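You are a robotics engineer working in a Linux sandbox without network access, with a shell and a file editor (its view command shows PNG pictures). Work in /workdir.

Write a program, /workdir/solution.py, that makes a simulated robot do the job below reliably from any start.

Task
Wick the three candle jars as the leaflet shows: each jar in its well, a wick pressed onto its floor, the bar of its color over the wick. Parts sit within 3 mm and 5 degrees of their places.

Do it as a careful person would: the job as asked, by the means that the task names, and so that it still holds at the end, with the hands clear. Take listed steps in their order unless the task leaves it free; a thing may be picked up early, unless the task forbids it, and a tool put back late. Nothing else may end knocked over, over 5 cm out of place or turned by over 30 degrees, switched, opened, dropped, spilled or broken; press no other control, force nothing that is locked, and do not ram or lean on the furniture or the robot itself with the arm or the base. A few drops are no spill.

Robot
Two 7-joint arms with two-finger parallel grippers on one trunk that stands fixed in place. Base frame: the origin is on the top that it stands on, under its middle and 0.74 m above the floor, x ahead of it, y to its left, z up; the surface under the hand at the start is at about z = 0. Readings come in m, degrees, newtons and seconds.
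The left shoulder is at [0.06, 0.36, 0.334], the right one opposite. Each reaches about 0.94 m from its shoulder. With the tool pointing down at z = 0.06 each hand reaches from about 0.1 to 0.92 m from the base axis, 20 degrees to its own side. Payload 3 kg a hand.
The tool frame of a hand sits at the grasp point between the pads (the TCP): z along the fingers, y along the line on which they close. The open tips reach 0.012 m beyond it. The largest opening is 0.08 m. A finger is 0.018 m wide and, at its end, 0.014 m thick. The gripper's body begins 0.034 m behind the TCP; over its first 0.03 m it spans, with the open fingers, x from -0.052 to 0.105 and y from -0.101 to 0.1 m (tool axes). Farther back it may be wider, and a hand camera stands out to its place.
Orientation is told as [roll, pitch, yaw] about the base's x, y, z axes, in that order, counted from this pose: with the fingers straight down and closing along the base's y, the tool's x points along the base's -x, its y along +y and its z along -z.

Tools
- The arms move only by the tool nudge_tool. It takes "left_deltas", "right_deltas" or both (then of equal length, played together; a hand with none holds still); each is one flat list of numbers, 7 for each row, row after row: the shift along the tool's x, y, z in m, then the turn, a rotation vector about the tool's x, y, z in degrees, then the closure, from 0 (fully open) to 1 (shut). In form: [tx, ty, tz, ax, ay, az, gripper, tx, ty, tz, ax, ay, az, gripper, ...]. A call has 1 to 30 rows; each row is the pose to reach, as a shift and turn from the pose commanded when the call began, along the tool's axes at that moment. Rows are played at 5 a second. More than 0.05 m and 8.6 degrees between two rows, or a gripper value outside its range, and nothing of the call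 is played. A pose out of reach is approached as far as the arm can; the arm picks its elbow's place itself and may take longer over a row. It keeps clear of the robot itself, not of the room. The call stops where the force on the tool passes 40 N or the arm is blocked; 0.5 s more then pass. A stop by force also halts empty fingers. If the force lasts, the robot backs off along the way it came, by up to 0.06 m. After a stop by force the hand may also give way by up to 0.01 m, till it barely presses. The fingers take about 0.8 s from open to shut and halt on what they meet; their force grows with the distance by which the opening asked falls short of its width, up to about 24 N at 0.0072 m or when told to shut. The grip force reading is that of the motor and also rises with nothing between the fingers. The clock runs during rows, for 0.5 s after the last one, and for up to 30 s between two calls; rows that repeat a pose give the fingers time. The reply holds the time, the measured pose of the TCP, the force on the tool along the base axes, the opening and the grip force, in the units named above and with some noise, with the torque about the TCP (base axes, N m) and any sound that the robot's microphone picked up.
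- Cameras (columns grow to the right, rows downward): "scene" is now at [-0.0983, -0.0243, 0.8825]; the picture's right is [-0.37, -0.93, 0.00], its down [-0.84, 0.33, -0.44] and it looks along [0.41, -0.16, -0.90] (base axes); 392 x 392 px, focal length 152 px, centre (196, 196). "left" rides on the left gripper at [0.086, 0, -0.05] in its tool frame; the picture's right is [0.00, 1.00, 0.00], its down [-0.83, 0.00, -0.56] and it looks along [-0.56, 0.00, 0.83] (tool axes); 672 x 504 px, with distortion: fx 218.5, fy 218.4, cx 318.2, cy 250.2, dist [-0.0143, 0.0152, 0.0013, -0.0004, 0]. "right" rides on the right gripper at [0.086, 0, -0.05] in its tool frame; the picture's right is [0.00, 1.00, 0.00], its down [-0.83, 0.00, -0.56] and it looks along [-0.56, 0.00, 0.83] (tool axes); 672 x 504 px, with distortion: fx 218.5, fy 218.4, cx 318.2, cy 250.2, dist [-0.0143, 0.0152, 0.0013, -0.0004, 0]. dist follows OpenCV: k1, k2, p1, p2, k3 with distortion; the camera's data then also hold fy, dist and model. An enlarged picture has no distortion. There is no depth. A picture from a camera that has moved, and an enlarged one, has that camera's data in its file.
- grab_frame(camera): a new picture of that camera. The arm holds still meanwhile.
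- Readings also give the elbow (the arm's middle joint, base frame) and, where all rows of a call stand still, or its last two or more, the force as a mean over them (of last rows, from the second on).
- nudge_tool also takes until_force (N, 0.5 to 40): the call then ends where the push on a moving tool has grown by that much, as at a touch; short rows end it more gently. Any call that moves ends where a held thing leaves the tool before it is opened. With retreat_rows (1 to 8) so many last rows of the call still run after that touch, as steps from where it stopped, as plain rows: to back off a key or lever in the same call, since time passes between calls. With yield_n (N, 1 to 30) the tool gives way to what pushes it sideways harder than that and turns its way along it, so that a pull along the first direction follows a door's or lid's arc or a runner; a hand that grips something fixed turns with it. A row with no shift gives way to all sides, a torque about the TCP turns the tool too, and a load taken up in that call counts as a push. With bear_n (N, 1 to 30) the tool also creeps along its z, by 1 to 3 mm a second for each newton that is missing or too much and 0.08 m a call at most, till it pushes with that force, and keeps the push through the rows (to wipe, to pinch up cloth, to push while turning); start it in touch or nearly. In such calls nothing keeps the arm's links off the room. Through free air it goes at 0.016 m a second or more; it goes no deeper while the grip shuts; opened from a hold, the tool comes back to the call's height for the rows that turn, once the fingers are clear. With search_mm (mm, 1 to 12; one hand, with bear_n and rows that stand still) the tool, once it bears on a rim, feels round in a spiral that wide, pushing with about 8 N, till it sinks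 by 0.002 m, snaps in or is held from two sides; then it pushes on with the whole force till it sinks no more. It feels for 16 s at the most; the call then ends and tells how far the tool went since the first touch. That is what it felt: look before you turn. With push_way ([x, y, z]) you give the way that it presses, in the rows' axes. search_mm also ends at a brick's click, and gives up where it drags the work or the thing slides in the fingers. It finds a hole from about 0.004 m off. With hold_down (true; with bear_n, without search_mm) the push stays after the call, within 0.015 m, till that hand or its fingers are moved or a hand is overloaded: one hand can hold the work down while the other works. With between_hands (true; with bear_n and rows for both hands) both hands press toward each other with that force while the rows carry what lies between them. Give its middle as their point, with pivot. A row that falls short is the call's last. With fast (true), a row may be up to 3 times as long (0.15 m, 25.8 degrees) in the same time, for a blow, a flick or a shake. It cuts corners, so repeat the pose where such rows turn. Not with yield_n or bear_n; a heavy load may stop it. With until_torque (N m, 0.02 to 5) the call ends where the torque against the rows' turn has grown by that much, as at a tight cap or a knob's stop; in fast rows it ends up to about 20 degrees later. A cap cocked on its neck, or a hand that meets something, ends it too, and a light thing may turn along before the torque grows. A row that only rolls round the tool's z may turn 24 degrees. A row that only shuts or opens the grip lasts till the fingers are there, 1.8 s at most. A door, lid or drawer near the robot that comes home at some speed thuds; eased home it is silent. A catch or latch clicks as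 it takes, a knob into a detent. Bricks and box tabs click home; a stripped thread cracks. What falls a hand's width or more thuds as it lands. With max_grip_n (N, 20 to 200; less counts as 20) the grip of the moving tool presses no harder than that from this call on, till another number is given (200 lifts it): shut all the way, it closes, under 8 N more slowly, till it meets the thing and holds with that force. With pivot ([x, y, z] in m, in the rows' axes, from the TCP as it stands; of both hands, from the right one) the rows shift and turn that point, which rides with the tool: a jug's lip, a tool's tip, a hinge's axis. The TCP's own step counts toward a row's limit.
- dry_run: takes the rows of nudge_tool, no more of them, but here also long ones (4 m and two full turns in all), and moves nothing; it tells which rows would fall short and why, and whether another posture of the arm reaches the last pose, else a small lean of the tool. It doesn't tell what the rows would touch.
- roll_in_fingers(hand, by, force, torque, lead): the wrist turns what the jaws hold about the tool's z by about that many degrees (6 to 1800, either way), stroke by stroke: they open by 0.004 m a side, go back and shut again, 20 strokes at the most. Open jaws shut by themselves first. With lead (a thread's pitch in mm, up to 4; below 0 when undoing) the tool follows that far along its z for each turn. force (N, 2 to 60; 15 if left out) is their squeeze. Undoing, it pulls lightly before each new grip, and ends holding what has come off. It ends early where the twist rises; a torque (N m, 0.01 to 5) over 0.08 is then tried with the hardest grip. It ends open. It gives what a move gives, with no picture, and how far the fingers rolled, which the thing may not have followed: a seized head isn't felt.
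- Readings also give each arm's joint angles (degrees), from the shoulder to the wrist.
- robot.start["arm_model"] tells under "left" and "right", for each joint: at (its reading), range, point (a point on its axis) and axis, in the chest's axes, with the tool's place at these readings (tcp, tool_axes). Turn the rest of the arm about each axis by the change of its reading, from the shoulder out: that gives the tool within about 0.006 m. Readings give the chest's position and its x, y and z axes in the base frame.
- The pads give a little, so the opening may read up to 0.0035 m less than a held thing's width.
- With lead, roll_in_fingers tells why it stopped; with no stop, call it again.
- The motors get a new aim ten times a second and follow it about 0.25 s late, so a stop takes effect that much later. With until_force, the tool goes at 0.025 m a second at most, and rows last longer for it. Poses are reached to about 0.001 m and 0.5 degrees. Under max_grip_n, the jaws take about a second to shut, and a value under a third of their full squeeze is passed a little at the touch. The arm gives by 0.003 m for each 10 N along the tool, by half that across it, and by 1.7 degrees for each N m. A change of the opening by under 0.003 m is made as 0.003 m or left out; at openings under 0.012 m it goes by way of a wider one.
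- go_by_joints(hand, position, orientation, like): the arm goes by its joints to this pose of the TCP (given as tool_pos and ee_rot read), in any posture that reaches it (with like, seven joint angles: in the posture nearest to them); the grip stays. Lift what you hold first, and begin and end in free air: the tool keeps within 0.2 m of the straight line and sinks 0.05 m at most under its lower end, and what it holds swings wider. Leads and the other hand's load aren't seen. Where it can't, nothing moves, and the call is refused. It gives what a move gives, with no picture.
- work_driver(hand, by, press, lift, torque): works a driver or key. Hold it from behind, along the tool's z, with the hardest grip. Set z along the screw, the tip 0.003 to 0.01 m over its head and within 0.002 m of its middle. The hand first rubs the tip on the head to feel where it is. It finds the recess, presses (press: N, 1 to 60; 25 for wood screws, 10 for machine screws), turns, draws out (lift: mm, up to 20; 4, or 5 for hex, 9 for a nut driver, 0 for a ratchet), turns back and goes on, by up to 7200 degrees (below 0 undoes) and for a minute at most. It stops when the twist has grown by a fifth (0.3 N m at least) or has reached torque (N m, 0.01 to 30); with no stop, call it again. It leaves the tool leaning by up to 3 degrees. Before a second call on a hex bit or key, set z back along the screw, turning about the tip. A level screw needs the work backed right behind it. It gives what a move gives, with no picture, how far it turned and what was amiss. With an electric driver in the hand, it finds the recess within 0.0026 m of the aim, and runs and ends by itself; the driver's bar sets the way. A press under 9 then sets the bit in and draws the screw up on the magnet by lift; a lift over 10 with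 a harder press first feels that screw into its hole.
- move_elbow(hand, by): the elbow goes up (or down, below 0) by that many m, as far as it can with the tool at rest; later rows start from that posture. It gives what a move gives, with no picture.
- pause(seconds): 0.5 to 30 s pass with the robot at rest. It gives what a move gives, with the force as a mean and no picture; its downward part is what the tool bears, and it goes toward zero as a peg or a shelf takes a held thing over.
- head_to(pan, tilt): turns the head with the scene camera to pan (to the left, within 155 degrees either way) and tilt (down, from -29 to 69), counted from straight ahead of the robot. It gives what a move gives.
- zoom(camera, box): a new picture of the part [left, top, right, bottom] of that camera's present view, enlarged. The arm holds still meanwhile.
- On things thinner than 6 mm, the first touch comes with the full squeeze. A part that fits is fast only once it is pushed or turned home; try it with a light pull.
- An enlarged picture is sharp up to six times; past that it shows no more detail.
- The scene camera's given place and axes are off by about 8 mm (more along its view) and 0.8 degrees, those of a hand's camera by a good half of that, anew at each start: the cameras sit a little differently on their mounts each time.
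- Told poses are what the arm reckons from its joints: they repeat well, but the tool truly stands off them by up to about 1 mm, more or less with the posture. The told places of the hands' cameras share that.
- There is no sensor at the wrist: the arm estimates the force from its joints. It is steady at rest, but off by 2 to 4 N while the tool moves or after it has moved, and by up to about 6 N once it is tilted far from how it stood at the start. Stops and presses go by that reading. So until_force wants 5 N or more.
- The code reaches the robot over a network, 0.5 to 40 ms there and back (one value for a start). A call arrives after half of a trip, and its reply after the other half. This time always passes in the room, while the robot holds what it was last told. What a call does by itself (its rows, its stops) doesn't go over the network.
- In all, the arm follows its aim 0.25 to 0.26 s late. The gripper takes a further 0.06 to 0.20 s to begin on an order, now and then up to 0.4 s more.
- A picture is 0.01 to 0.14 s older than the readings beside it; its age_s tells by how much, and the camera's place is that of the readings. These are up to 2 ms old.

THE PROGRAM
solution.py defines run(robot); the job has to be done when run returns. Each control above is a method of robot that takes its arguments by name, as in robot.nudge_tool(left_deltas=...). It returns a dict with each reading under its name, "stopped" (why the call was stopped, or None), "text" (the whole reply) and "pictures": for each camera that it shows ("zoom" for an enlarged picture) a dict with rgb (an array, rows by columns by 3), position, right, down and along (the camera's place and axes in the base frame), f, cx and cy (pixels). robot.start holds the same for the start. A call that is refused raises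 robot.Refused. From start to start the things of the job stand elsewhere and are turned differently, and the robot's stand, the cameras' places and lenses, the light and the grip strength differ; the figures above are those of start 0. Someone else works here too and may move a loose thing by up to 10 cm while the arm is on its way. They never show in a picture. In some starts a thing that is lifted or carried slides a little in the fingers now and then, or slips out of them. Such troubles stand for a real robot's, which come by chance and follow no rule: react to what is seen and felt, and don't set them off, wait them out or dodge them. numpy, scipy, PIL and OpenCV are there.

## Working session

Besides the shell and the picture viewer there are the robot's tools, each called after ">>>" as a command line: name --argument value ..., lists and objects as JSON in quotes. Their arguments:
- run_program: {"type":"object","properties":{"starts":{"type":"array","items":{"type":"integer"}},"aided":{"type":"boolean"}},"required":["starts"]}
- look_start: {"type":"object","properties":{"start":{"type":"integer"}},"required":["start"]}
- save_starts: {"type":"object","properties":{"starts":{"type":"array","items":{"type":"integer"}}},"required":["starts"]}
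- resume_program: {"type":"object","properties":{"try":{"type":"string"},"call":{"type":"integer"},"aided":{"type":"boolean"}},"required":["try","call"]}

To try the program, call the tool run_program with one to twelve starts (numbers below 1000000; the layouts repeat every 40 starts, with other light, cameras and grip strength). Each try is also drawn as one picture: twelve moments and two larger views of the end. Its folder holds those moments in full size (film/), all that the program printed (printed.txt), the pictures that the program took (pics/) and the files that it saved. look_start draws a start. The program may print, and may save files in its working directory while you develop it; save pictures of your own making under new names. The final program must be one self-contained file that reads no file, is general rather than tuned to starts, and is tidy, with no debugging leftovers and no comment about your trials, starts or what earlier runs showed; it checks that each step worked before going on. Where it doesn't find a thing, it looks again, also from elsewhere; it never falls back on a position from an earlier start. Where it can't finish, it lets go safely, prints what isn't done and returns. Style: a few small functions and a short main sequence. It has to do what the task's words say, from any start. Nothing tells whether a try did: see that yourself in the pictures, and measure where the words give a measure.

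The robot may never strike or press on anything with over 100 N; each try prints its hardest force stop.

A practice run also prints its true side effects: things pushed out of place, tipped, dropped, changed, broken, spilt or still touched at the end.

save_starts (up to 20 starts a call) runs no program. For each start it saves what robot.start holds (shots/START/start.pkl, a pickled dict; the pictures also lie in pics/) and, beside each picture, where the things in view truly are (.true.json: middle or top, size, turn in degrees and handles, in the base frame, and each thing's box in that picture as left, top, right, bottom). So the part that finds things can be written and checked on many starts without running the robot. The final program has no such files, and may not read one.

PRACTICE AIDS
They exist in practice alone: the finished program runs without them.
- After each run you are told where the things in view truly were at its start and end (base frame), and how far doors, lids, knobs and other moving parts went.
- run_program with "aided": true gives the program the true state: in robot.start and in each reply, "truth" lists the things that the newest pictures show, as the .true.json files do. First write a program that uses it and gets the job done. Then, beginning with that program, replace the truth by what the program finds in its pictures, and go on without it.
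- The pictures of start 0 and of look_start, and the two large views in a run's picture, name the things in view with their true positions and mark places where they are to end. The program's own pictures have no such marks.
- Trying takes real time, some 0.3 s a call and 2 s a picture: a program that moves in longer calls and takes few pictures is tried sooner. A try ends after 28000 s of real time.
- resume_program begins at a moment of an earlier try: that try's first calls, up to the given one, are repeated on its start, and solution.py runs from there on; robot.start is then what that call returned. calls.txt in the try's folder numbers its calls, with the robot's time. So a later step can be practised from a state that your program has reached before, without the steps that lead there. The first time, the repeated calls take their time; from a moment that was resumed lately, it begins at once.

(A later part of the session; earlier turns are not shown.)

```bash
cd /workdir && cat src/c_arm.py src/z_dev.py build.sh lg.sh
```

```text
# ---------------------------------------------------------------- keeping clear

def box_faces(x, y, z, step=0.008):
    """Points on the faces of a box with these spans."""
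    points = grid(*[np.linspace(low, high, 2 + int((high - low) / step)) for low, high in (x, y, z)])
    return points[np.isin(points[:, 0], x) | np.isin(points[:, 1], y) | np.isin(points[:, 2], z)]


PALM = np.vstack([box_faces((-0.021, 0.021), (-0.102, 0.102), (0.034, 0.06)),
                  box_faces((-0.03, 0.03), (-0.102, 0.102), (0.06, 0.11), 0.016),
                  box_faces((0.02, 0.053), (-0.018, 0.018), (0.038, 0.078)),
                  box_faces((-0.11, -0.04), (-0.018, 0.018), (0.04, 0.078), 0.012),
                  box_faces((-0.045, 0.045), (-0.09, 0.09), (0.1, 0.145), 0.03),
                  box_faces((-0.048, 0.048), (-0.048, 0.048), (0.145, 0.29), 0.03)])


def hand_points(opening):
    finger = np.vstack([box_faces((-0.009, 0.009), (0, 0.014), (-0.012, 0.008)),
                        box_faces((-0.011, 0.011), (0.004, 0.026), (0.008, 0.034))])
    return np.vstack([PALM, *[(finger + [0, opening / 2, 0]) * [1, side, 1] for side in (-1, 1)]])


# An obstacle: its pose, its half width and half length, the radius around these, its height.
ROBOT = [([0, 0, 0, 0, 0], 0, 0, 0.054, 0.05),
         ([-0.02, 0, 0, 0, 0], 0.09, 0.03, 0, 0.115),
         ([0.015, 0, 0, 0, -8], 0, 0, 0.03, 1),
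         *[([0.01, y, 0, 0, 0], 0.09, 0.08, 0.02, 0.025) for y in (-0.36, 0.36)],
         *[([0.02, y, 0, 0, 0], 0.04, 0, 0.075, 0.15) for y in (-0.36, 0.36)],
         *[([0.06, y, 0, 0, 0], 0, 0, 0.075, 0.45) for y in (-0.36, 0.36)]]

# How a way may leave the plain one: its rise, its bulge to one side, the skew of that, the lag of its turn.
DETOURS = np.vstack([grid([0, 0.008], [0, 0.04, -0.04, 0.08, -0.08, 0.12, -0.12], [0, -0.8, 0.8], [0]),
                     grid([0.025, 0.05, 0.075, 0.1, 0.13, 0.17, 0.22, 0.3], [0, 0.07, -0.07], [0], [0, 0.6, -0.6])])
DETOURS = DETOURS[(DETOURS[:, 1] != 0) | (DETOURS[:, 2] == 0)]


def clearance(points, obstacles):
    """For each set of points, its least distance from the obstacles (0.1 at the most)."""
    least = np.full(len(points), 0.1)
    for pose, half_x, half_y, radius, top in obstacles:
        x, y, z = np.moveaxis(apply(np.linalg.inv(frame(pose)), points), -1, 0)
        x, y = abs(x) - half_x, abs(y) - half_y
        aside = np.where((x > 0) & (y > 0), np.hypot(x, y), np.maximum(x, y))
        least = np.minimum(least, np.maximum(aside - radius, abs(z - top / 2) - top / 2).min(1))
    return least


def line(start, end, stride=0.03):
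    """Evenly spaced poses after `start`, up to `end`."""
    step = end - start
    step[3] = wrap(step[3])
    count = 1 + int(max(np.linalg.norm(step[:3]) / stride, np.linalg.norm(step[3:]) / 7))
    return start + step * np.linspace(0, 1, count + 1)[1:, None]


# ---------------------------------------------------------------- the robot

class Camera:
    """Takes enlarged pictures, which are free of distortion."""

    def __init__(self, robot, name):
        self.robot, self.name = robot, name
        self.lens = Picture(robot.start["pictures"][name])
        self.white, self.correction = None, np.eye(4)

    def shoot(self, points=None, eye=None):
        """A picture that frames the points, or the whole view."""
        size = self.lens.rgb.shape[1::-1]
        box = np.array([(0, 0), size])
        if points is not None:
            pixels = np.clip(self.lens.pixels(points, eye @ self.correction), 8, np.subtract(size, 8))
            box = np.array([pixels.min(0) - 8, pixels.max(0) + 8])
        data = self.robot.zoom(camera=self.name, box=box.astype(int).ravel().tolist())["pictures"]["zoom"]
        if self.white is None:
            self.white = Picture(data).grey([0.3, 0])
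        return Picture(data, self.white, self.correction)


class Arm:
    """The moves of one arm, its fingers and its camera."""

    def __init__(self, robot, side):
        self.robot, self.side, self.sign = robot, side, 1 if side == "left" else -1
        self.shoulder = np.array([0.06, 0.36 * self.sign, 0.334])
        self.opening = FULLY_OPEN
        self.read(robot.start)
        self.aim = self.at
        self.camera = Camera(robot, side)
        self.mount = np.linalg.inv(self.at) @ self.camera.lens.told

    def read(self, reply):
        turn = Rotation.from_euler("xyz", reply[self.side + "_ee_rot"], degrees=True)
        self.at = rigid(reply[self.side + "_tool_pos"], turn)
        self.pose, self.width = pose_of(self.at), reply[self.side + "_grip_width"]
        self.stopped, self.text = reply["stopped"], reply["text"]

    def look(self, points=None):
        return self.camera.shoot(points, self.at @ self.mount)

    def rows(self, frames):
        steps, flip = np.linalg.inv(self.aim) @ frames, [-1, 1, -1]
        turns = Rotation.from_matrix(steps[:, :3, :3]).as_rotvec(degrees=True)
        closure = np.full(len(steps), 1 - self.opening / FULLY_OPEN)
        rows = np.column_stack([steps[:, :3, 3] * flip, turns * flip, closure])
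        return {self.side + "_deltas": rows.ravel().tolist()}

    def follow(self, poses, **options):
        """Play these poses, and tell whether the hand got to the last one."""
        for part in np.array_split(poses, 1 + len(poses) // 22):
            self.read(self.robot.nudge_tool(**self.rows(frame(part)), **options))
            miss = self.pose - part[-1]
            miss[3] = wrap(miss[3])
            if self.stopped or np.linalg.norm(miss[:3]) > 0.005 or abs(miss[3:]).max() > 2:
                self.aim = frame(self.pose)
                return False
            self.aim = frame(part[-1] + 0.4 * miss)
        return True

    def go(self, pose, stride=0.03, **options):
        return self.follow(line(pose_of(self.aim), pose, stride), **options)

    def settle(self, pose):
        """Go to a pose nearby, as exactly as the arm can."""
        for _ in range(4):
            if not self.go(pose, 0.015):
                raise Trouble("the arm was held up")
            if apart(self.pose, pose) < 0.0006:
                return

    def fingers(self, opening):
        self.opening = min(opening, FULLY_OPEN)
        self.read(self.robot.nudge_tool(**self.rows(self.aim[None])))

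    def polar(self, poses):
        """Distance and bearing from the shoulder, z, yaw counted from that bearing, and tilt."""
        x, y, z, yaw, tilt = np.asarray(poses).T
        x, y, middle = x - self.shoulder[0], y - self.shoulder[1], -45 * self.sign
        bearing = np.degrees(np.arctan2(y, x))
        return np.array([np.hypot(x, y), bearing, z, wrap(yaw - bearing - middle) + middle, tilt]).T

    def unpolar(self, polar):
        distance, bearing, z, yaw, tilt = np.asarray(polar).T
        x, y = distance * np.cos(np.radians(bearing)), distance * np.sin(np.radians(bearing))
        return np.array([x + self.shoulder[0], y + self.shoulder[1], z, yaw + bearing, tilt]).T

    def wrists(self, frames):
        """For each frame of the hand, points along the wrist's axis, and its distance from the shoulder."""
        up, flange = frames[:, :3, 2], apply(frames, [[0, 0, 0.207]])[:, 0]
        across = unit(np.cross(up, (flange - self.shoulder) * [1, 1, 0]))
        wrist = flange + 0.088 * np.cross(up, across)
        return (wrist[:, None] + across[:, None] * np.array([[-0.07], [0], [0.07]]),
                np.linalg.norm(wrist - self.shoulder, axis=1))

    def room(self, poses, points, obstacles):
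        """The clearance of hand and wrist at each pose; -1 where it is out of reach."""
        frames, room = frame(poses), np.full(len(poses), -1.0)
        points, (wrists, span) = apply(frames, points), self.wrists(frames)
        twist = self.polar(poses)[:, 3] + 45 * self.sign
        able = (span > 0.18) & (span < 0.7) & (abs(twist) < 155) & (points[..., 2].min(1) > 0.002)
        room[able] = np.minimum(clearance(points[able], obstacles), clearance(wrists[able], obstacles) - 0.06)
        return room

    def ease(self, poses):
        """1 for a pose that the arm takes with ease; less for a twisted wrist, a folded or stretched arm."""
        span, twist = self.wrists(frame(poses))[1], self.polar(poses)[:, 3]
        strain = ((twist / 100) ** 2 + abs(poses[:, 4] - TILTS[0]) / 15
                  + np.maximum(0.23 - span, 0) / 0.012 + np.maximum(span - 0.65, 0) / 0.025)
        return 1 / (1 + 0.1 * strain)

    def can_follow(self, poses):
        picked = np.unique(np.linspace(0, len(poses) - 1, 30).round().astype(int))
        return "fall short" not in self.robot.dry_run(**self.rows(frame(poses[picked])))["text"]

    def sweep(self, goal, rise, bulge, skew, lag):
        """Poses on a curve around the shoulder, from here to the goal, with one of the DETOURS."""
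        start, end = self.polar(self.pose), self.polar(goal)
        share, across = np.linspace(0, 1, 400)[:, None], [goal[1] - self.pose[1], self.pose[0] - goal[0], 1e-6]
        poses = self.unpolar(start + share * (end - start))
        poses[:, :3] += bulge * np.sin(np.pi * (share + skew * share * (1 - share))) * unit(across)
        poses[:, 2] = np.maximum(poses[:, 2], min(start[2], end[2]) + rise)
        turned = np.clip(share * (1 + abs(lag)) - max(lag, 0), 0, 1)
        poses[:, 3:] = poses[0, 3:] + turned * (poses[-1, 3:] - poses[0, 3:])
        steps = np.diff(poses, axis=0)
        size = np.maximum(np.linalg.norm(steps[:, :3], axis=1) / 0.028, np.linalg.norm(steps[:, 3:], axis=1) / 6)
        counted = np.r_[0, np.cumsum(size)]
        way = poses[np.searchsorted(counted, np.linspace(0, counted[-1], 2 + int(counted[-1])))]
        return np.vstack([line(self.pose, way[0]), way[1:], line(way[-1], goal)])

    def ways(self, goal, points, obstacles):
        """Clear ways to a pose; the low, plain and roomy ones first."""
        at_ends = self.room(np.array([self.pose, goal]), points, obstacles).min() - 0.003
        choices = itertools.product(np.unique(np.clip(at_ends, -0.5, [0.015, 0.008, ENOUGH_ROOM])), DETOURS)
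        for wanted, detour in sorted(choices, key=lambda c: abs(c[1]) @ [1, 0.12, 0.001, 0.02] - 18 * c[0]):
            way = self.sweep(goal, *detour)
            if all(self.room(way, some, obstacles).min() > wanted for some in (points[::11], points)):
                yield way

    def route(self, goal, points, obstacles, then):
        """A clear way to a pose that the arm can take, and go on from to `then`; or None."""
        ways = itertools.islice(self.ways(goal, points, obstacles), 0, 12, 2)
        return next((way for way in ways if self.can_follow(np.vstack([way, then]))), None)


# ================= DEV ONLY
import time, pickle, traceback
np.set_printoptions(precision=4, suppress=True, linewidth=220)
DEV = dict(n=0, truth=[], t=0, bench=None, pics={})
class Spy:
    def __init__(s, r): s.r = r; s.start = r.start; s.Refused = r.Refused
    def __getattr__(s, k):
        f = getattr(s.r, k)
        def g(**kw):
            d = f(**kw); DEV['n'] += 1
            if 'time_s' in d: DEV['t'] = d['time_s']
            if d.get('truth') and k == 'zoom': DEV['truth'] = d['truth']
            extra = [l for l in d['text'].split('\n') if 'heard' in l]
            if k == 'nudge_tool':
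                side = 'left' if 'left_deltas' in kw else 'right'
                if d['stopped'] or extra:
                    log('  nudge', {a: b for a, b in kw.items() if 'deltas' not in a}, d[side + '_tool_pos'], d[side + '_ee_rot'], 'w', d[side + '_grip_width'], 'F', d[side + '_wrist_force'], extra, (d['stopped'] or '').split('): ')[-1][:40])
            if k == 'dry_run' and 'short' in d['text']: log('  dry', d['text'][:200].replace('\n', ' '))
            if k == 'zoom':
                b = DEV['bench']
                DEV['pics'][DEV['n']] = dict(truth=d.get('truth'), cor=b.arm.camera.correction if b and b.arm else None, white=b.arm.camera.white if b and b.arm else None, at=b.arm.at if b and b.arm else None, hold=b.hold if b else None, held=b.held.name if b and b.held else None, tray=b.tray if b else None)
            return d
        return g
_print = print
def log(*a):
    with open('log.txt', 'a') as f: _print(f"[{DEV['n']} {DEV['t']:.0f}s]", *a, file=f)
def print(*a): log(*a); _print(*a)
def true_of(th, pose):
    nm = {'jar': th.colour + ' candle jar', 'bar': th.colour + ' centering bar', 'wick': 'wick', 'holder': 'wick holder'}[th.kind]
    c = [t for t in DEV['truth'] if t['name'] == nm]
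    if not c or pose is None: return ''
    mid = apply(frame(pose), [[0, 0, th.shape.height / 2]])[0]
    t = min(c, key=lambda t: np.linalg.norm(t['centre'] - mid))
    return f"e{np.round((mid - t['centre']) * 1000, 1)}" + ('' if th.is_round else f"y{wrap(pose[3] - t['yaw'] - 90, 180):.1f}") + (f" TILT {t['tilt']}" if t['tilt'] else '')
def wrapf(name, after, before=None):
    f = globals()[name]
    def g(*a, **k):
        if before: before(*a)
        r = f(*a, **k); after(r, *a); return r
    globals()[name] = g
LAST = {}
def wrapm(cls, name):
    f = getattr(cls, name)
    def g(*a, **k):
        r = f(*a, **k); LAST[name] = r; return r
    setattr(cls, name, g)
for m in ('fit', 'fit_held', 'search', 'leaflet'): wrapm(Picture, m)
wrapf('choose_arm', lambda r, b: log('tray', LAST['search'], 'leaflet', LAST['leaflet']))
def _cal(r, b):
    c = b.arm.camera.correction; sc = apply(frame(b.tray), SCREWS)
    res = np.array([np.linalg.norm(p.pixels(sc[i], p.told @ c) - q) * np.linalg.norm(p.told[:3, 3] - sc[i]) / p.f * 1000 for p, i, q in b.sightings])
    log('calib', c[:3, 3], Rotation.from_matrix(c[:3, :3]).as_rotvec(degrees=True), 'tray', b.tray, 'leaflet', b.leaflet, 'res mm', np.round(res, 1))
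wrapf('calibrate', _cal)
wrapf('orient_tray', lambda r, b: log('tray', b.tray))
wrapf('survey', lambda r, b: log('survey', b.arm.pose[:3], ' | '.join(f"{t.name} {true_of(t, t.pose)}" for t in r)))
wrapf('approach', lambda r, b, p, g, goal: log('grip', p.name, r, 'polar', b.arm.polar(r), 'merit', b.merit(r, g.opening, [p])))
wrapf('take', lambda r, b, p, g, *_: log('taken', p.name, p.pose, 'score %.2f' % LAST['fit'][1], true_of(p, p.pose), 'w', b.arm.width, 'hold', pose_of(b.hold)))
wrapf('check_hold', lambda r, b: log('hold slide', LAST['fit_held'][0], 'score %.2f' % LAST['fit_held'][1], true_of(b.held, pose_of(b.arm.at @ b.hold)), 'at', b.arm.pose))
wrapf('seat', lambda r, b, goal: log('seated, off mm', np.round((pose_of(b.arm.at @ b.hold) - goal)[:3] * 1000, 1)))
wrapf('is_home', lambda r, b, p: log('HOME' if r else 'NOT HOME', p.name, 'off mm', np.round((LAST['fit'][0] - b.home(p))[:4] * [1000, 1000, 1000, 1], 1), 'score %.2f' % LAST['fit'][1], true_of(p, p.pose)))
wrapf('put_down', lambda r, b, p: log('put down'))
wrapf('attempt', lambda r, b, p: p.done or log('attempt open', p.name, b.least_room))
wrapf('lay_out', lambda r, b, p: log('made room', p.pose))
wrapf('examine', lambda r, b, p: log('examined', p.name, p.pose, true_of(p, p.pose)))
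DROP = {}
_follow = Arm.follow
def follow(s, poses, **o):
    b = DEV['bench']; import sys
    if b.held and b.held.name in DROP and sys._getframe(1).f_code.co_name == 'travel' and sys._getframe(3).f_code.co_name == 'set_part':
        back, up = DROP.pop(b.held.name)
        d = np.array([apart(q, poses[-1]) for q in poses]); k = max(1, int(np.argmax(d < back + 0.03)))
        at = poses[k] + (poses[-1] - poses[k]) * [1, 1, 0, 0, 0] * max(0, 1 - back / max(d[k], 1e-3)); at[2] += up
        _follow(s, poses[:k]); _follow(s, line(pose_of(s.aim), at, 0.02)); s.opening = 0.08; _follow(s, [at, at, at]); s.go(raised(at, 0.08)); s.fingers(0)
        log('DROPPED', b.held.name, at); s.pose = at; s.stopped = 'dropped'; b.hold = frame([0, 0, -0.08, 0, 0]) @ b.hold; s.pose = pose_of(s.at); return False
    return _follow(s, poses, **o)
Arm.follow = follow
_set_all = set_all
def set_all(b, parts):
    if parts is b.jars or not ONLY_JARS: _set_all(b, parts)
ONLY_JARS = False
_B = Bench.__init__
def _init(s, r): _B(s, r); DEV['bench'] = s
Bench.__init__ = _init
_run = run
def run(robot):
    t = time.time()
    try: _run(Spy(robot))
    finally:
        pickle.dump(DEV['pics'], open('pics.pkl', 'wb')); log('end real %.0f s, cpu %.0f s' % (time.time() - t, time.process_time()))
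#!/bin/bash
cd /workdir
cat src/a_head.py src/b_vision.py src/c_arm.py src/d_task.py > final.py
if [ "$1" = final ]; then cp final.py solution.py; else cat final.py src/z_dev.py > solution.py; fi
python3 -c "import ast;ast.parse(open('solution.py').read())" && python3 -B -c "import solution" && wc -l final.py
#!/bin/bash
# lg.sh RUN from to
grep -v "dry\|hold slide\|calib\|force on the tool" runs/$1/log.txt | sed 's/survey \(\[[^]]*\]\).*/survey \1 &/; s/survey \(\[[^]]*\]\) survey \[[^]]*\]/survey \1/; s/ e\[[^]]*\]\(y[-0-9.]*\)\? |/,/g' | cut -c1-${4:-190} | sed -n "${2:-1},${3:-60}p"
```

```bash
cd /workdir && cat src/d_task.py
```

```text
# ---------------------------------------------------------------- the things

class Grasp:
    """A way to hold a part: the hand's turns and tilts on it, the TCP's height, and the part's width there."""

    def __init__(self, turns, tilts, height, width, spare=0.016, places=(0,), lead=0.0):
        self.height, self.width, self.opening = height, width, min(width + spare, FULLY_OPEN)
        self.frames = np.array([[frame(shifted([0, along, height, turn, tilt], lead * np.sin(np.radians(tilt))))
                                 for turn in turns] for tilt, along in grid(tilts, places)])

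    def poses(self, at):
        """The hand's poses on a part, by variant and by turn; under the table where it would have to roll."""
        hands = frame(at) @ self.frames
        return np.where(abs(hands[..., 2, 1:2]) < 0.15, pose_of(hands), [0, 0, -1, 0, 0])


class Thing:
    """A loose thing. A part has a seat in the tray, which it enters from `entry` above."""

    def __init__(self, kind, colour, shapes, footprint, grasps=(), seat=0.0, entry=0.0):
        self.kind, self.colour, self.name = kind, colour, f"{colour} {kind}"
        self.shapes, self.shape = shapes, shapes[0]
        self.footprint, self.grasps, self.seat, self.entry = footprint, grasps, seat, entry
        self.is_round = footprint[0] == 0
        self.pose, self.done, self.astray = None, False, False

    def corners(self, margin):
        return self.shape.box(self.pose, margin)

    def measure(self, picture, guess, doubt, finest=0.0003):
        """The pose near a guess that a picture shows, and its score. Inner edges count while it stands."""
        shape = self.shapes[int(abs(guess[4]) < 45)]
        return picture.fit(shape, guess, [doubt, doubt, 0, 0 if self.is_round else 3, 0], finest)


def make_parts(colour):
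    """The jar, the wick and the bar that belong together. The first grasp of each sets it in the tray."""
    radius, height, _ = JARS[colour]
    length, wick_foot, bar_foot = 2 * radius + 0.013, WELL_FLOOR + JAR_FLOOR, WELL_FLOOR + height - BAR_FEET
    around, askew = range(0, 360, 15), [side + skew for side in (90, 270) for skew in (-30, -15, 15, 30)]
    any_tilt, places = (-15, 0, 15, *TILTS), (0, -0.018, 0.018)
    jar_grasps = [Grasp(around, tilts, height - 0.01, 2 * radius) for tilts in ((21, *TILTS), (-42, -20, 0, 67))]
    bar_grasps = [Grasp((0, 180), TILTS, 0.018, length, 0.012, lead=0.008),
                  Grasp((0, 180), any_tilt, 0.018, length, 0.012, lead=0.008),
                  Grasp((90, 270), any_tilt, 0.018, 0.02, 0.016, places, 0.008),
                  Grasp(askew, any_tilt, 0.018, 0.02, 0.028, places, 0.008)]
    return (Thing("jar", colour, jar_shapes(colour), (0, 0, radius), jar_grasps, WELL_FLOOR, TRAY_TOP - WELL_FLOOR),
            Thing("wick", colour, (WICK, WICK), (0, 0, 0.005),
                  [Grasp(around, TILTS, WICK_LENGTH - 0.01, 0.003)], wick_foot, height - JAR_FLOOR),
            Thing("bar", colour, bar_shapes(colour, length), (0.01, length / 2, 0),
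                  bar_grasps, bar_foot, wick_foot + WICK_LENGTH - bar_foot))


class Bench:
    """The working arm, and what is known of the table."""

    def __init__(self, robot):
        self.robot, self.arm, self.tray, self.leaflet = robot, None, None, None
        self.jars, self.wicks, self.bars = zip(*map(make_parts, JARS))
        self.parts = self.jars + self.wicks + self.bars
        self.holder = Thing("holder", "wick", HOLDER, (0.025, 0.085, 0))
        self.sightings, self.grips_tried = [], []
        self.held, self.grasp, self.hold, self.taken_from = None, None, None, None
        self.least_room = ENOUGH_ROOM

    def holds(self):
        """Whether the fingers stand as wide as the part that they took."""
        return bool(self.held) and -min(0.004, self.grasp.width / 2) < self.arm.width - self.grasp.width < 0.002

    def home(self, part):
        return shifted(raised(self.tray, part.seat), 0, JARS[part.colour][2])

    def filled(self):
        """The bench as it will be once the jars and wicks are set."""
        later = copy.copy(self)
        later.parts = [*map(copy.copy, self.jars + self.wicks), *self.bars]
        for part in later.parts[:-len(self.bars)]:
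            part.pose, part.done = self.home(part), True
        return later

    def obstacles(self, without=()):
        things = [thing for thing in [self.holder, *self.parts] if thing not in [*without, self.held]]
        found = [(thing.pose, *thing.footprint, thing.shape.height) for thing in things if thing.pose is not None]
        unseen = [(np.zeros(5), 1, 1, 0, 0.1)] if len(found) < len(things) else []
        leaflet = [(shifted(self.leaflet, foot) + [0, 0, -0.005, 0, lean], 0.012, 0.208, 0.005, length)
                   for foot, lean, length in ((0.012, 30, 0.31), (0.18, -9, 0.272))]
        return [*ROBOT, *leaflet, (self.tray, 0.044, 0.145, 0, TRAY_TOP), *found, *unseen]

    def merit(self, poses, opening, without=()):
        """The clearance at each pose, a little less where the arm is strained."""
        flat = poses.reshape(-1, 5)
        room = self.arm.room(flat, hand_points(opening), self.obstacles(without))
        return (np.minimum(room, 0.014) * self.arm.ease(flat)).reshape(poses.shape[:-1])

    def travel(self, goals, above=0.0):
        """Go `above` the first of these poses that a way leads to, and tell which it was."""
        points = hand_points(self.arm.opening)
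        if self.held:
            points = np.vstack([points, apply(self.hold, box_faces(*self.held.shape.corners[[0, -1]].T))])
        for goal in goals[:14]:
            way = self.arm.route(raised(goal, above), points, self.obstacles(), goal)
            if way is not None:
                if not self.arm.follow(way):
                    if self.held:
                        self.held.pose = pose_of(self.arm.at @ self.hold)
                    raise Trouble(f"the arm was held up on its way ({self.arm.stopped})")
                return goal
        raise NoRoom("the arm finds no clear way")

    def overlook(self, spot, height, turn=0):
        """Bring the hand's camera over a spot, with the hand turned from its bearing by about `turn`."""
        facing = np.array([*spot[:2], height, self.arm.polar(spot)[1] + turn, 0])
        choices = grid([0, 0.03, 0.07, 0.12], [0, -20, 20, -45, 45, -80, 80], TILTS[:2])
        poses = np.array([shifted(facing + [0, 0, up, aside, tilt], 0.04 + height / 3) for up, aside, tilt in choices])
        clear = self.arm.room(poses, hand_points(self.arm.opening), self.obstacles()) > 0.025
        self.travel(poses[clear][np.argsort(np.abs(choices[clear]) @ [600, 1, 3])])


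# ---------------------------------------------------------------- finding

def choose_arm(bench):
    """Find tray and leaflet with the head's camera; take the arm at the tray and park the other."""
    camera, area = Camera(bench.robot, "scene"), ((0.1, 0.7), (-0.5, 0.5))
    table = grid(*area, [0])
    for pan in (None, 0, -30, 30):
        if pan is not None:
            bench.robot.head_to(pan=pan, tilt=60)
        eye = camera.shoot().told
        bench.tray, score = camera.shoot(table, eye).search(TRAY, 0.08, range(0, 180, 6), area)
        if score > 0.35:
            break
    else:
        raise Trouble("the tray is not to be seen")
    side, other = ("left", "right") if bench.tray[1] > 0 else ("right", "left")
    bench.arm, idle = Arm(bench.robot, side), Arm(bench.robot, other)
    idle.go(np.r_[idle.pose[:2], 0.45, idle.pose[3:]])
    idle.go(np.array([0.33, 0.2 * idle.sign, 0.55, 0, 0]))
    bench.leaflet, score = camera.shoot(table, eye).leaflet()
    idle.go(np.array([0.25, 0.31 * idle.sign, 0.66, 0, 0]))
    if score < 0.3:
        raise Trouble("the leaflet is not to be seen")


def sight_screws(bench, along, height, turn, doubt):
    """Look at the tray, whose place is known within `doubt`, and note where its screws show."""
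    bench.overlook(shifted(bench.tray, 0, along), height, turn)
    picture = bench.arm.look(TRAY.box(bench.tray, doubt))
    tray, _ = picture.fit(TRAY, bench.tray, [doubt, doubt, doubt / 2, 150 * doubt, 0], 0.001)
    for index, screw in enumerate(apply(frame(tray), SCREWS)):
        pose, score = picture.fit(SCREW, [*screw, 0, 0], [0.003, 0.003, 0, 0, 0], 0.0003)
        if score > 0.45:
            bench.sightings.append((picture, index, picture.pixels(pose[:3])))


def calibrate(bench):
    """Work out how the hand's camera truly sits and where the tray is, from the sightings of its screws."""
    def unpack(values):
        return rigid(values[:3], Rotation.from_rotvec(values[3:6])), np.r_[values[6:8], 0, values[8], 0]

    def misses(values):
        correction, tray = unpack(values)
        screws = apply(frame(tray), SCREWS)
        return np.hstack([picture.pixels(screws[index], picture.told @ correction) - pixel
                          for picture, index, pixel in bench.sightings] + [values[:3] * 60, values[3:6] * 40])

    rough = least_squares(misses, np.r_[np.zeros(6), bench.tray[[0, 1, 3]]], x_scale="jac")
    result = least_squares(misses, rough.x, x_scale="jac", loss="soft_l1")
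    if len(bench.sightings) < 7 or np.median(abs(result.fun)) > 1.5:
        raise Trouble("the tray's screws could not be measured")
    bench.arm.camera.correction, tray = unpack(result.x)
    bench.leaflet[:2] += tray[:2] - bench.tray[:2]
    bench.tray = tray


def orient_tray(bench):
    """Turn the tray's pose so that the wells lie in the order of their sizes."""
    bench.overlook(bench.tray, 0.12)
    picture = bench.arm.look(TRAY.box(bench.tray, 0))
    fits = [picture.fit(WELLS, bench.tray + [0, 0, 0, turn, 0], [0.001, 0.001, 0, 0, 0]) for turn in (0, 180)]
    bench.tray[3] = max(fits, key=lambda fit: fit[1])[0][3]


def learn_table(bench):
    """Calibrate the hand's camera on the tray, and find all the parts."""
    for along, turn in ((0, -60), (0, 60), (-0.1, 0), (0.1, 0), (0.05, -30), (-0.05, 30), (0.05, 80), (-0.05, -80)):
        if len(bench.sightings) < 13:
            with contextlib.suppress(NoRoom):
                sight_screws(bench, along, 0.19, turn, 0.04)
    calibrate(bench)
    find(bench, bench.parts)
    for along in (-0.09, 0.09):
        sight_screws(bench, along, 0.08, 0, 0.004)
    calibrate(bench)
    orient_tray(bench)


def track(thing, picture):
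    """Bring a thing's pose up to date with a picture; tell whether the picture shows it."""
    def confirm(pose, outline):
        if outline > 0.45:
            pose, detail = thing.measure(picture, pose, 0.003, 0.0005)
            if (outline + detail) / 2 > (0.6 if thing.is_round else 0.71):
                pose[3] -= 0 if thing.pose is None else 180 * round((pose[3] - thing.pose[3]) / 180)
                thing.pose = pose
                return True
        return False

    size, turns = 2 * max(thing.footprint[::2]), (0,) if thing.is_round else range(0, 180, 12)
    if thing.astray:
        pose, score = fit_tumbled([picture], thing.shapes, picture.spots(thing.shape, size)[:4])
        thing.pose = pose if score > 0.6 else thing.pose
        return score > 0.6
    if thing.pose is not None:
        if confirm(*picture.fit(thing.shape, thing.pose, [0.006, 0.006, 0, 0 if thing.is_round else 5, 0])):
            return True
        if thing.pose[2] > 0.005:
            return False
    return confirm(*picture.search(thing.shape, size, turns))


def track_wicks(bench, picture):
    """List the wicks that a picture shows in their sockets."""
    seen = []
    for wick, socket in zip(bench.wicks, apply(frame(bench.holder.pose), SOCKETS)):
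        if not wick.done:
            wick.pose = np.r_[socket, 0, 0]
            pose, score = wick.measure(picture, wick.pose, 0.003, 0.0005)
            if score > 0.4:
                wick.pose = pose
                seen.append(wick)
    return seen


def survey(bench):
    """Take a wide picture, bring the loose things up to date with it, and list those it shows."""
    picture, seen = bench.arm.look(), []
    picture.hide(apply(frame(bench.leaflet), LEAFLET.outline[:, :3]))
    for thing in sorted([bench.holder, *bench.jars, *bench.bars], key=lambda thing: thing.astray - thing.done):
        if not thing.done and track(thing, picture):
            seen.append(thing)
        if thing.pose is not None:
            seen += track_wicks(bench, picture) if thing is bench.holder else []
            picture.hide(thing.corners(0.002))
    return seen


def find(bench, parts):
    """Look over the table from one place after another, till each of these parts was seen."""
    arm, missing = bench.arm, set(parts)
    tour = arm.unpolar([[distance, -arm.sign * bearing, 0, 0, 0] for distance, bearing in LOOKOUTS])
    for spot in [part.pose for part in parts if part.pose is not None][:1] + list(tour):
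        with contextlib.suppress(NoRoom):
            bench.overlook(spot, 0.22)
            missing -= set(survey(bench))
        if not missing:
            return
    raise Trouble("not found: " + ", ".join(part.name for part in missing))


def examine(bench, jar):
    """See from several sides how a jar that may have dropped stands, leans or lies."""
    middle, pictures = np.r_[jar.corners(0).mean(0), jar.pose[3], 0], []
    for spot in (shifted(middle, ahead) for ahead in (-0.14, 0, 0.14)):
        with contextlib.suppress(NoRoom):
            bench.overlook(spot, 0.11, wrap(spot[3] + 90 - bench.arm.polar(spot)[1], 180))
            pictures.append(bench.arm.look(jar.corners(0.02)))
    pose, score = fit_tumbled(pictures, jar.shapes, [middle[:3]])
    if score > 0.4:
        if pose[4] < 5:
            pose = pose * [1, 1, pose[2] > 0.005, 0, 0]
        jar.pose = mouth_up(pictures, jar.shape, pose) if pose[4] > 60 else pose
    jar.astray = False


def find_again(bench, part):
    """After a mishap, see where the part is now."""
    if part.kind == "wick" or apart(part.pose, bench.home(part)) > 0.03 or not is_home(bench, part):
        part.astray = part.kind == "jar"
        find(bench, [part])
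        if part.astray:
            examine(bench, part)


# ---------------------------------------------------------------- handling

def company(bench, part):
    """The things that the hand may come close to when it sets this part down in the tray."""
    return [part] + [other for other in bench.parts if other.done and part.kind != "jar"]


def grips(bench, part, grasp, goal=None):
    """The poses to grip a part from, so that it can also be set down at the goal; best first, and the best merit."""
    poses = grasp.poses(part.pose)
    merits = bench.merit(poses, grasp.opening, [part])
    if goal is not None:
        putting = bench.merit(grasp.poses(goal), grasp.opening, company(bench, part)).max(1, keepdims=True)
        merits = np.minimum(merits, putting) * 0.9 + np.maximum(merits, putting) * 0.1
    best = poses.reshape(-1, 5)[np.argsort(-merits.ravel())[:np.sum(merits > bench.least_room)]]
    tries = [sum(apart(pose, old) < 0.008 and abs(wrap(pose[3] - old[3])) < 20 for old in bench.grips_tried)
             for pose in best]
    return best[np.argsort(tries, kind="stable")], merits.max()


def nearest(poses, pose):
    misses = poses.reshape(-1, 5) - pose
    misses[:, 3] = wrap(misses[:, 3])
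    return pose + misses[np.argmin(abs(misses) @ [500, 500, 0, 1, 1])]


def approach(bench, part, grasp, goal):
    """Hover over a part until a fresh look agrees with the plan; give the pose to grip it from."""
    bench.arm.opening = grasp.opening
    for _ in range(3):
        grip = bench.travel(grips(bench, part, grasp, goal)[0], above=0.06)
        if part not in survey(bench):
            find(bench, [part])
            continue
        grip = nearest(grasp.poses(part.pose), grip)
        if apart(grip, bench.arm.pose) < 0.012 and bench.merit(grip, grasp.opening, [part]) > bench.least_room - 0.002:
            return grip
    raise Trouble(f"the {part.name} does not keep its place")


def squared(part, hand):
    """The part's frame in the hand once the pads have squared it; `hand` is their frame on it before that."""
    hand = pose_of(hand)
    if part.is_round:
        hand = pose_of(frame([0, 0, 0, -hand[3], 0]) @ frame(hand))
    hold = np.linalg.inv(frame([*hand[:3], 90 * round(hand[3] / 90), hand[4]]))
    hold[1, 3] = 0
    return hold


def take(bench, part, grasp, goal=None):
    """Grip a part and lift it."""
    arm, grip = bench.arm, approach(bench, part, grasp, goal)
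    bench.grips_tried.append(grip)
    if not (arm.go(raised(grip, 0.05)) and arm.go(grip, 0.01, until_force=7)):
        raise Trouble(f"the hand met something on its way down to the {part.name}")
    pose, score = part.measure(arm.look(part.corners(0.008)), part.pose, 0.002)
    if score < 0.5 or apart(pose, part.pose) > 0.004:
        raise Trouble(f"the {part.name} is not between the fingers")
    grip = nearest(grasp.poses(pose), grip)
    arm.settle(grip)
    arm.fingers(0)
    bench.held, bench.grasp, bench.taken_from = part, grasp, pose
    bench.hold = squared(part, np.linalg.inv(frame(pose)) @ arm.at)
    check_grip(bench)
    arm.go(raised(grip, 0.03), 0.015)
    check_grip(bench)


def check_grip(bench):
    bench.held.pose = pose_of(bench.arm.at @ bench.hold)
    if not bench.holds():
        raise Trouble(f"the {bench.held.name} is not in the fingers")


def check_hold(bench):
    """See how the held part sits in the fingers now."""
    check_grip(bench)
    part, within = bench.held, bench.arm.at @ bench.hold
    slide, score = bench.arm.look(part.corners(0.012)).fit_held(part.shapes[1], within, bench.grasp.height)
    if score < 0.5:
        raise Trouble(f"the {part.name} is not to be seen in the fingers")
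    bench.hold = bench.hold @ frame(slide)


def holding_at(bench, goal, height=0.0):
    """The hand's pose that has the held part at a height over the goal."""
    return pose_of(frame(raised(goal, height)) @ np.linalg.inv(bench.hold))


def carry(bench, goal, height):
    """Bring the held part over its goal; give the pose that it is to have there."""
    goals = goal + grid([0], [0], [0], range(0, 360, 15 if bench.held.is_round else 180), [0])
    hands = np.array([holding_at(bench, pose) for pose in goals])
    merits = bench.merit(hands, bench.grasp.opening, company(bench, bench.held))
    hand = bench.travel(hands[np.argsort(-merits)[:np.sum(merits > bench.least_room - ENOUGH_ROOM)]], above=height)
    check_grip(bench)
    return goals[np.argmin(abs(hands - hand).sum(1))]


def touch_down(bench, goal):
    """Lower the held part till it is felt to stand; give its height over the goal."""
    arm = bench.arm
    if arm.go(holding_at(bench, goal, 0.004), 0.004, until_force=7):
        arm.go(holding_at(bench, goal, -0.008), 0.0015, until_force=6)
    check_grip(bench)
    return bench.held.pose[2] - goal[2]


def press(arm):
    """Press a wick that touches the floor, until its tab is heard to take."""
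    for force in (10, 15, 22):
        if "snap" not in arm.text:
            arm.go(raised(arm.pose, -0.008), 0.0015, until_force=force)
    return "snap" in arm.text


def seat(bench, goal):
    """Line the held part up with its seat and lower it in."""
    arm, part = bench.arm, bench.held
    close = 0.014 if part.kind == "wick" else part.entry + 0.005
    for _ in range(3):
        check_hold(bench)
        arm.go(holding_at(bench, goal, part.entry + 0.01))
        arm.go(holding_at(bench, goal, close), 0.01, until_force=6)
        check_hold(bench)
        arm.settle(holding_at(bench, goal, close))
        height = touch_down(bench, goal)
        if height < 0.012 and press(arm) if part.kind == "wick" else height < 0.004:
            return
        arm.go(holding_at(bench, goal, part.entry + 0.014))
    raise Trouble(f"the {part.name} does not go home")


def let_go(bench, rise):
    bench.arm.fingers(max(bench.arm.opening, bench.arm.width + 0.013) if bench.held else bench.arm.opening)
    bench.held = None
    bench.arm.go(raised(bench.arm.pose, rise), 0.015)


def is_home(bench, part):
    """Whether a close picture shows the part within its tolerance."""
    home = bench.home(part)
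    pose, score = part.measure(bench.arm.look(part.shape.box(home, 0.01)), home, 0.002)
    if score > 0.6 and apart(pose, home) < 0.003 and abs(pose[3] - home[3]) < 5:
        part.pose, part.done = pose, True
    return part.done


def set_part(bench, part):
    """Take a part, seat it in the tray and see that it is there."""
    home = bench.home(part)
    take(bench, part, part.grasps[0], home)
    seat(bench, carry(bench, home, part.entry + (0.012 if part.kind == "jar" else 0.016)))
    let_go(bench, part.entry + 0.012 if part.kind == "bar" else 0.05)
    if not is_home(bench, part):
        raise Trouble(f"the {part.name} is not in its place")


def free_spots(bench, part):
    """Poses on the open table where the fingers can get at a part with ease, nearest first."""
    arm, later, grasp = bench.arm, bench.filled(), part.grasps[0]
    spots = arm.unpolar(grid(np.arange(0.3, 0.56, 0.035), np.arange(-30, 90, 6) * -arm.sign, [0], [-45, 0, 45], [0]))
    room = clearance(apply(frame(spots), box_faces(*part.shape.corners[[0, -1]].T)), bench.obstacles([part]))
    spots = sorted(spots[room > 0.035], key=lambda spot: apart(spot, part.pose))
    easy = (spot for spot in spots if later.merit(grasp.poses(spot)[0], grasp.opening, [part]).max() > 0.011)
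    return itertools.islice(easy, 0, 25, 4)


def put_down(bench, spots):
    """Stand the held part on the first of these spots that a way leads to; a jar rights its last lean itself."""
    part, tilt = bench.held, holding_at(bench, np.zeros(5))[4]
    lean = np.clip(tilt, -27, 52) - tilt
    for spot in spots:
        with contextlib.suppress(NoRoom):
            goal = carry(bench, np.r_[spot[:4], lean], 0.03)
            touch_down(bench, goal)
            part.pose = goal * [1, 1, 1, not part.is_round, 0]
            return let_go(bench, 0.06)
    raise Trouble(f"there is no room to put the {part.name} down")


def lay_out(bench, part):
    """Take a hemmed-in or toppled part any way that there is room for, and stand it in the open."""
    for grasp in sorted(part.grasps[1:], key=lambda way: -grips(bench, part, way)[1] / (1 + way.frames.shape[1] / 50)):
        with contextlib.suppress(NoRoom):
            take(bench, part, grasp)
            break
    else:
        raise NoRoom(f"there is no room to take the {part.name}")
    put_down(bench, free_spots(bench, part))


def recover(bench):
    """After a mishap: put down what is still in the fingers, and get the hand clear."""
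    if bench.holds():
        try:
            spots = [] if bench.held.kind == "wick" else free_spots(bench, bench.held)
            return put_down(bench, itertools.chain(spots, [bench.taken_from]))
        except Trouble:
            if bench.holds():
                bench.arm.go(raised(bench.arm.pose, -0.2), 0.004, until_force=6)
    if bench.held:
        bench.held.pose = bench.held.pose * [1, 1, 0, not bench.held.is_round, 0]
    let_go(bench, 0.06)


def free_hemmed_bars(bench):
    """Lay out the bars that could hardly be taken once the tray is filled."""
    for bar in bench.bars:
        now, later = (max(grips(state, bar, grasp)[1] for grasp in bar.grasps) for state in (bench, bench.filled()))
        if later < 0.007 and now > later + 0.001:
            try:
                lay_out(bench, bar)
            except Trouble:
                recover(bench)
                find_again(bench, bar)


def attempt(bench, part):
    """One try at a part; where the hand has no room for it, make room or ask for less."""
    try:
        set_part(bench, part)
        bench.least_room = ENOUGH_ROOM
    except NoRoom:
        if bench.held:
            raise
        with contextlib.suppress(NoRoom):
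            return lay_out(bench, part)
        bench.least_room = max(bench.least_room - 0.002, -ENOUGH_ROOM)


def set_all(bench, parts):
    """Bring each of these parts to its place, with fresh tries after a mishap."""
    def ease(part):
        return min(grips(bench, part, part.grasps[0], bench.home(part))[1], 0.007)

    for _ in range(16):
        waiting = [part for part in parts if not part.done]
        if not waiting:
            return
        part = max(waiting, key=ease) if parts is bench.jars else waiting[0]
        try:
            attempt(bench, part)
        except Trouble as trouble:
            print(f"Trying again: {trouble}.")
            recover(bench)
            find_again(bench, part)
    raise Trouble("too many mishaps")


def run(robot):
    bench = Bench(robot)
    try:
        choose_arm(bench)
        learn_table(bench)
        free_hemmed_bars(bench)
        for parts in (bench.jars, bench.wicks, bench.bars):
            set_all(bench, parts)
        bench.overlook(bench.tray, 0.25)
        print("All three jars are wicked.")
    except (Trouble, robot.Refused) as trouble:
        print(f"Stopped: {trouble}. Not done:", ", ".join(part.name for part in bench.parts if not part.done))
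        if bench.arm:
            recover(bench)
```

```bash
cd /workdir && cat rl.py t30.py t31.py t26.py && ls runs | tail -30
```

```text
import glob,pickle,json,re,numpy as np,cv2
from PIL import Image
from final import *
np.set_printoptions(precision=4,suppress=True,linewidth=200)
def loadpic(f):
    d=json.load(open(f[:-4]+'.json')); d={k:(np.array(v) if isinstance(v,list) else v) for k,v in d.items()}; d['rgb']=np.array(Image.open(f).convert('RGB')); return d
def runpics(run):
    r=glob.glob(f'runs/{run}*')[0]; info=pickle.load(open(r+'/pics.pkl','rb')); files=sorted(glob.glob(r+'/pics/*_zoom.png'),key=lambda f:int(f.split('/')[-1].split('_')[0]))
    assert len(files)==len(info),(len(files),len(info))
    for (n,i),f in zip(sorted(info.items()),files): i['file']=f
    return info
def pic(i,cor=None):
    d=loadpic(i['file']); w=i['white'] if i['white'] is not None else Picture(d).grey([.3,0])
    return Picture(d,w,(i['cor'] if i['cor'] is not None else np.eye(4)) if cor is None else cor)
def drawp(p,shape,pose,im,col,k=1,within=np.eye(4),r=24):
    F=within@frame([pose]); eyes=apply(np.linalg.inv(F),p.eye[None,:3,3])[:,0]
    for q in p.pixels(apply(F,shape.silhouette(eyes)[0])[0]): cv2.circle(im,tuple(np.clip((q*k-.5)*16,-1e5,1e5).astype(int)),r,col,-1,cv2.LINE_AA,4)
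def img(p,k=1): return cv2.resize(np.clip(p.rgb*255,0,255).astype('u1')[:,:,::-1],None,fx=k,fy=k,interpolation=cv2.INTER_CUBIC)
def tile(ims,cols,w=640,name='v.png'):
    ims=[cv2.resize(i,(w,int(i.shape[0]*w/i.shape[1])),interpolation=cv2.INTER_AREA) for i in ims]
    h=max(i.shape[0] for i in ims); ims=[np.pad(i,((0,h-i.shape[0]),(0,0),(0,0))) for i in ims]
    while len(ims)%cols: ims.append(ims[0]*0)
    cv2.imwrite(name,np.vstack([np.hstack(ims[i:i+cols]) for i in range(0,len(ims),cols)]))
def truth(i,name): return [t for t in i['truth'] if t['name']==name]
from rl import *
import sys
ims=[]
for a in sys.argv[1:]:
    r,ks=a.split(':'); I=runpics(r)
    for k in ks.split(','): k=min(I,key=lambda n:abs(n-int(k))); im=img(pic(I[k])); cv2.putText(im,f'{r} {k}',(5,20),0,.6,(0,0,255),2); ims.append(im)
tile(ims,min(len(ims),4 if len(ims)>6 else 3),480 if len(ims)>6 else 560)
from feas import *
from collections import Counter
C=Counter(); n=0
for s in range(0,40,2):
    o=f'{s:2d}'
    for j in range(3):
        b=bench_of(s)
        for p in b.jars[:j]: p.pose=b.home(p); p.done=True
        p=b.jars[j]; r,H,_=JARS[p.colour]; home=b.home(p); out=b.leaflet[3]; d=home[3] if np.cos(np.radians(home[3]-out))>0 else home[3]+180
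        p.pose=shifted(np.r_[home[:2],r,d,90],0.044+0.02)
        if clearance(apply(frame([p.pose]),box_faces(*p.shape.corners[[0,-1]].T)),b.obstacles([p]))[0]<0: o+='   (blocked)            |'; continue
        fam=[(H-.01,(-42,)),(H-.01,(-52,)),(H-.01,(67,)),(H-.01,(77,)),(H-.01,(-60,-75,90)),(.01,(105,120,135))]
        m=[round(grips(b,p,Grasp((0,180),t,h,2*r))[1]*1000) for h,t in fam]; n+=1
        for k in range(6): C[k]+=max(m[:k+1])>3
        C['any-first4']+=0
        o+=' '+' '.join(f'{max(x,-9):3d}' for x in m)+' |'
    print(o)
print(n,C)
from rl import *
from t17 import logtext,surveys,tname
import old,sys
rows=[]
for r in sorted(glob.glob('runs/015*'))[int(sys.argv[1])::2]:
    if '44' in r: continue
    I=runpics(r[5:]); txt=logtext(r); leaf=np.array(re.findall(r'leaflet \[([^\]]*)\] res',txt)[-1].split(),float)
    for n in list(surveys(r))[:12]:
        i=I[n]; b=Bench(None); ob=old.Bench(None); p=pic(i)
        p.hide(apply(frame(leaf), LEAFLET.outline[:, :3]))
        for t,o in zip([b.holder,*b.jars,*b.bars,b.wicks[0]],[ob.holder,*ob.jars,*ob.bars,ob.wicks[0]]):
            for c in truth(i,tname(t)):
                pose=np.r_[c['centre'][:2],round(c['centre'][2]-t.shape.height/2,3),c['yaw']+90,0]
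                if pose[2]>.008 or c['tilt']: continue
                pose[2]=.006 if t.kind=='wick' else 0
                px=p.pixels(t.shape.box(pose,0))
                if px.min()<0 or px[:,0].max()>672 or px[:,1].max()>400: continue
                out=[]
                for s0,s1 in (t.shapes,(o.shape,o.detail)):
                    q,s=p.fit(s0,pose,o.reach(.006,5)); q2,s2=p.fit(s1,q,o.reach(.003,3)); out+=[(s+s2)/2,apart(q2,pose)*1000]
                rows.append((t.kind,*out))
pickle.dump(rows,open(f'rec{sys.argv[1]}.pkl','wb'))
013_start2
013_start7
014_start1
014_start10
014_start11
014_start12
014_start13
014_start3
014_start4
014_start5
014_start6
014_start7
014_start8
014_start9
015_start20
015_start23
015_start36
015_start43
015_start44
015_start45
015_start46
015_start49
015_start50
015_start51
015_start52
015_start53
016_start44
016_start45
016_start52
016_start7
```

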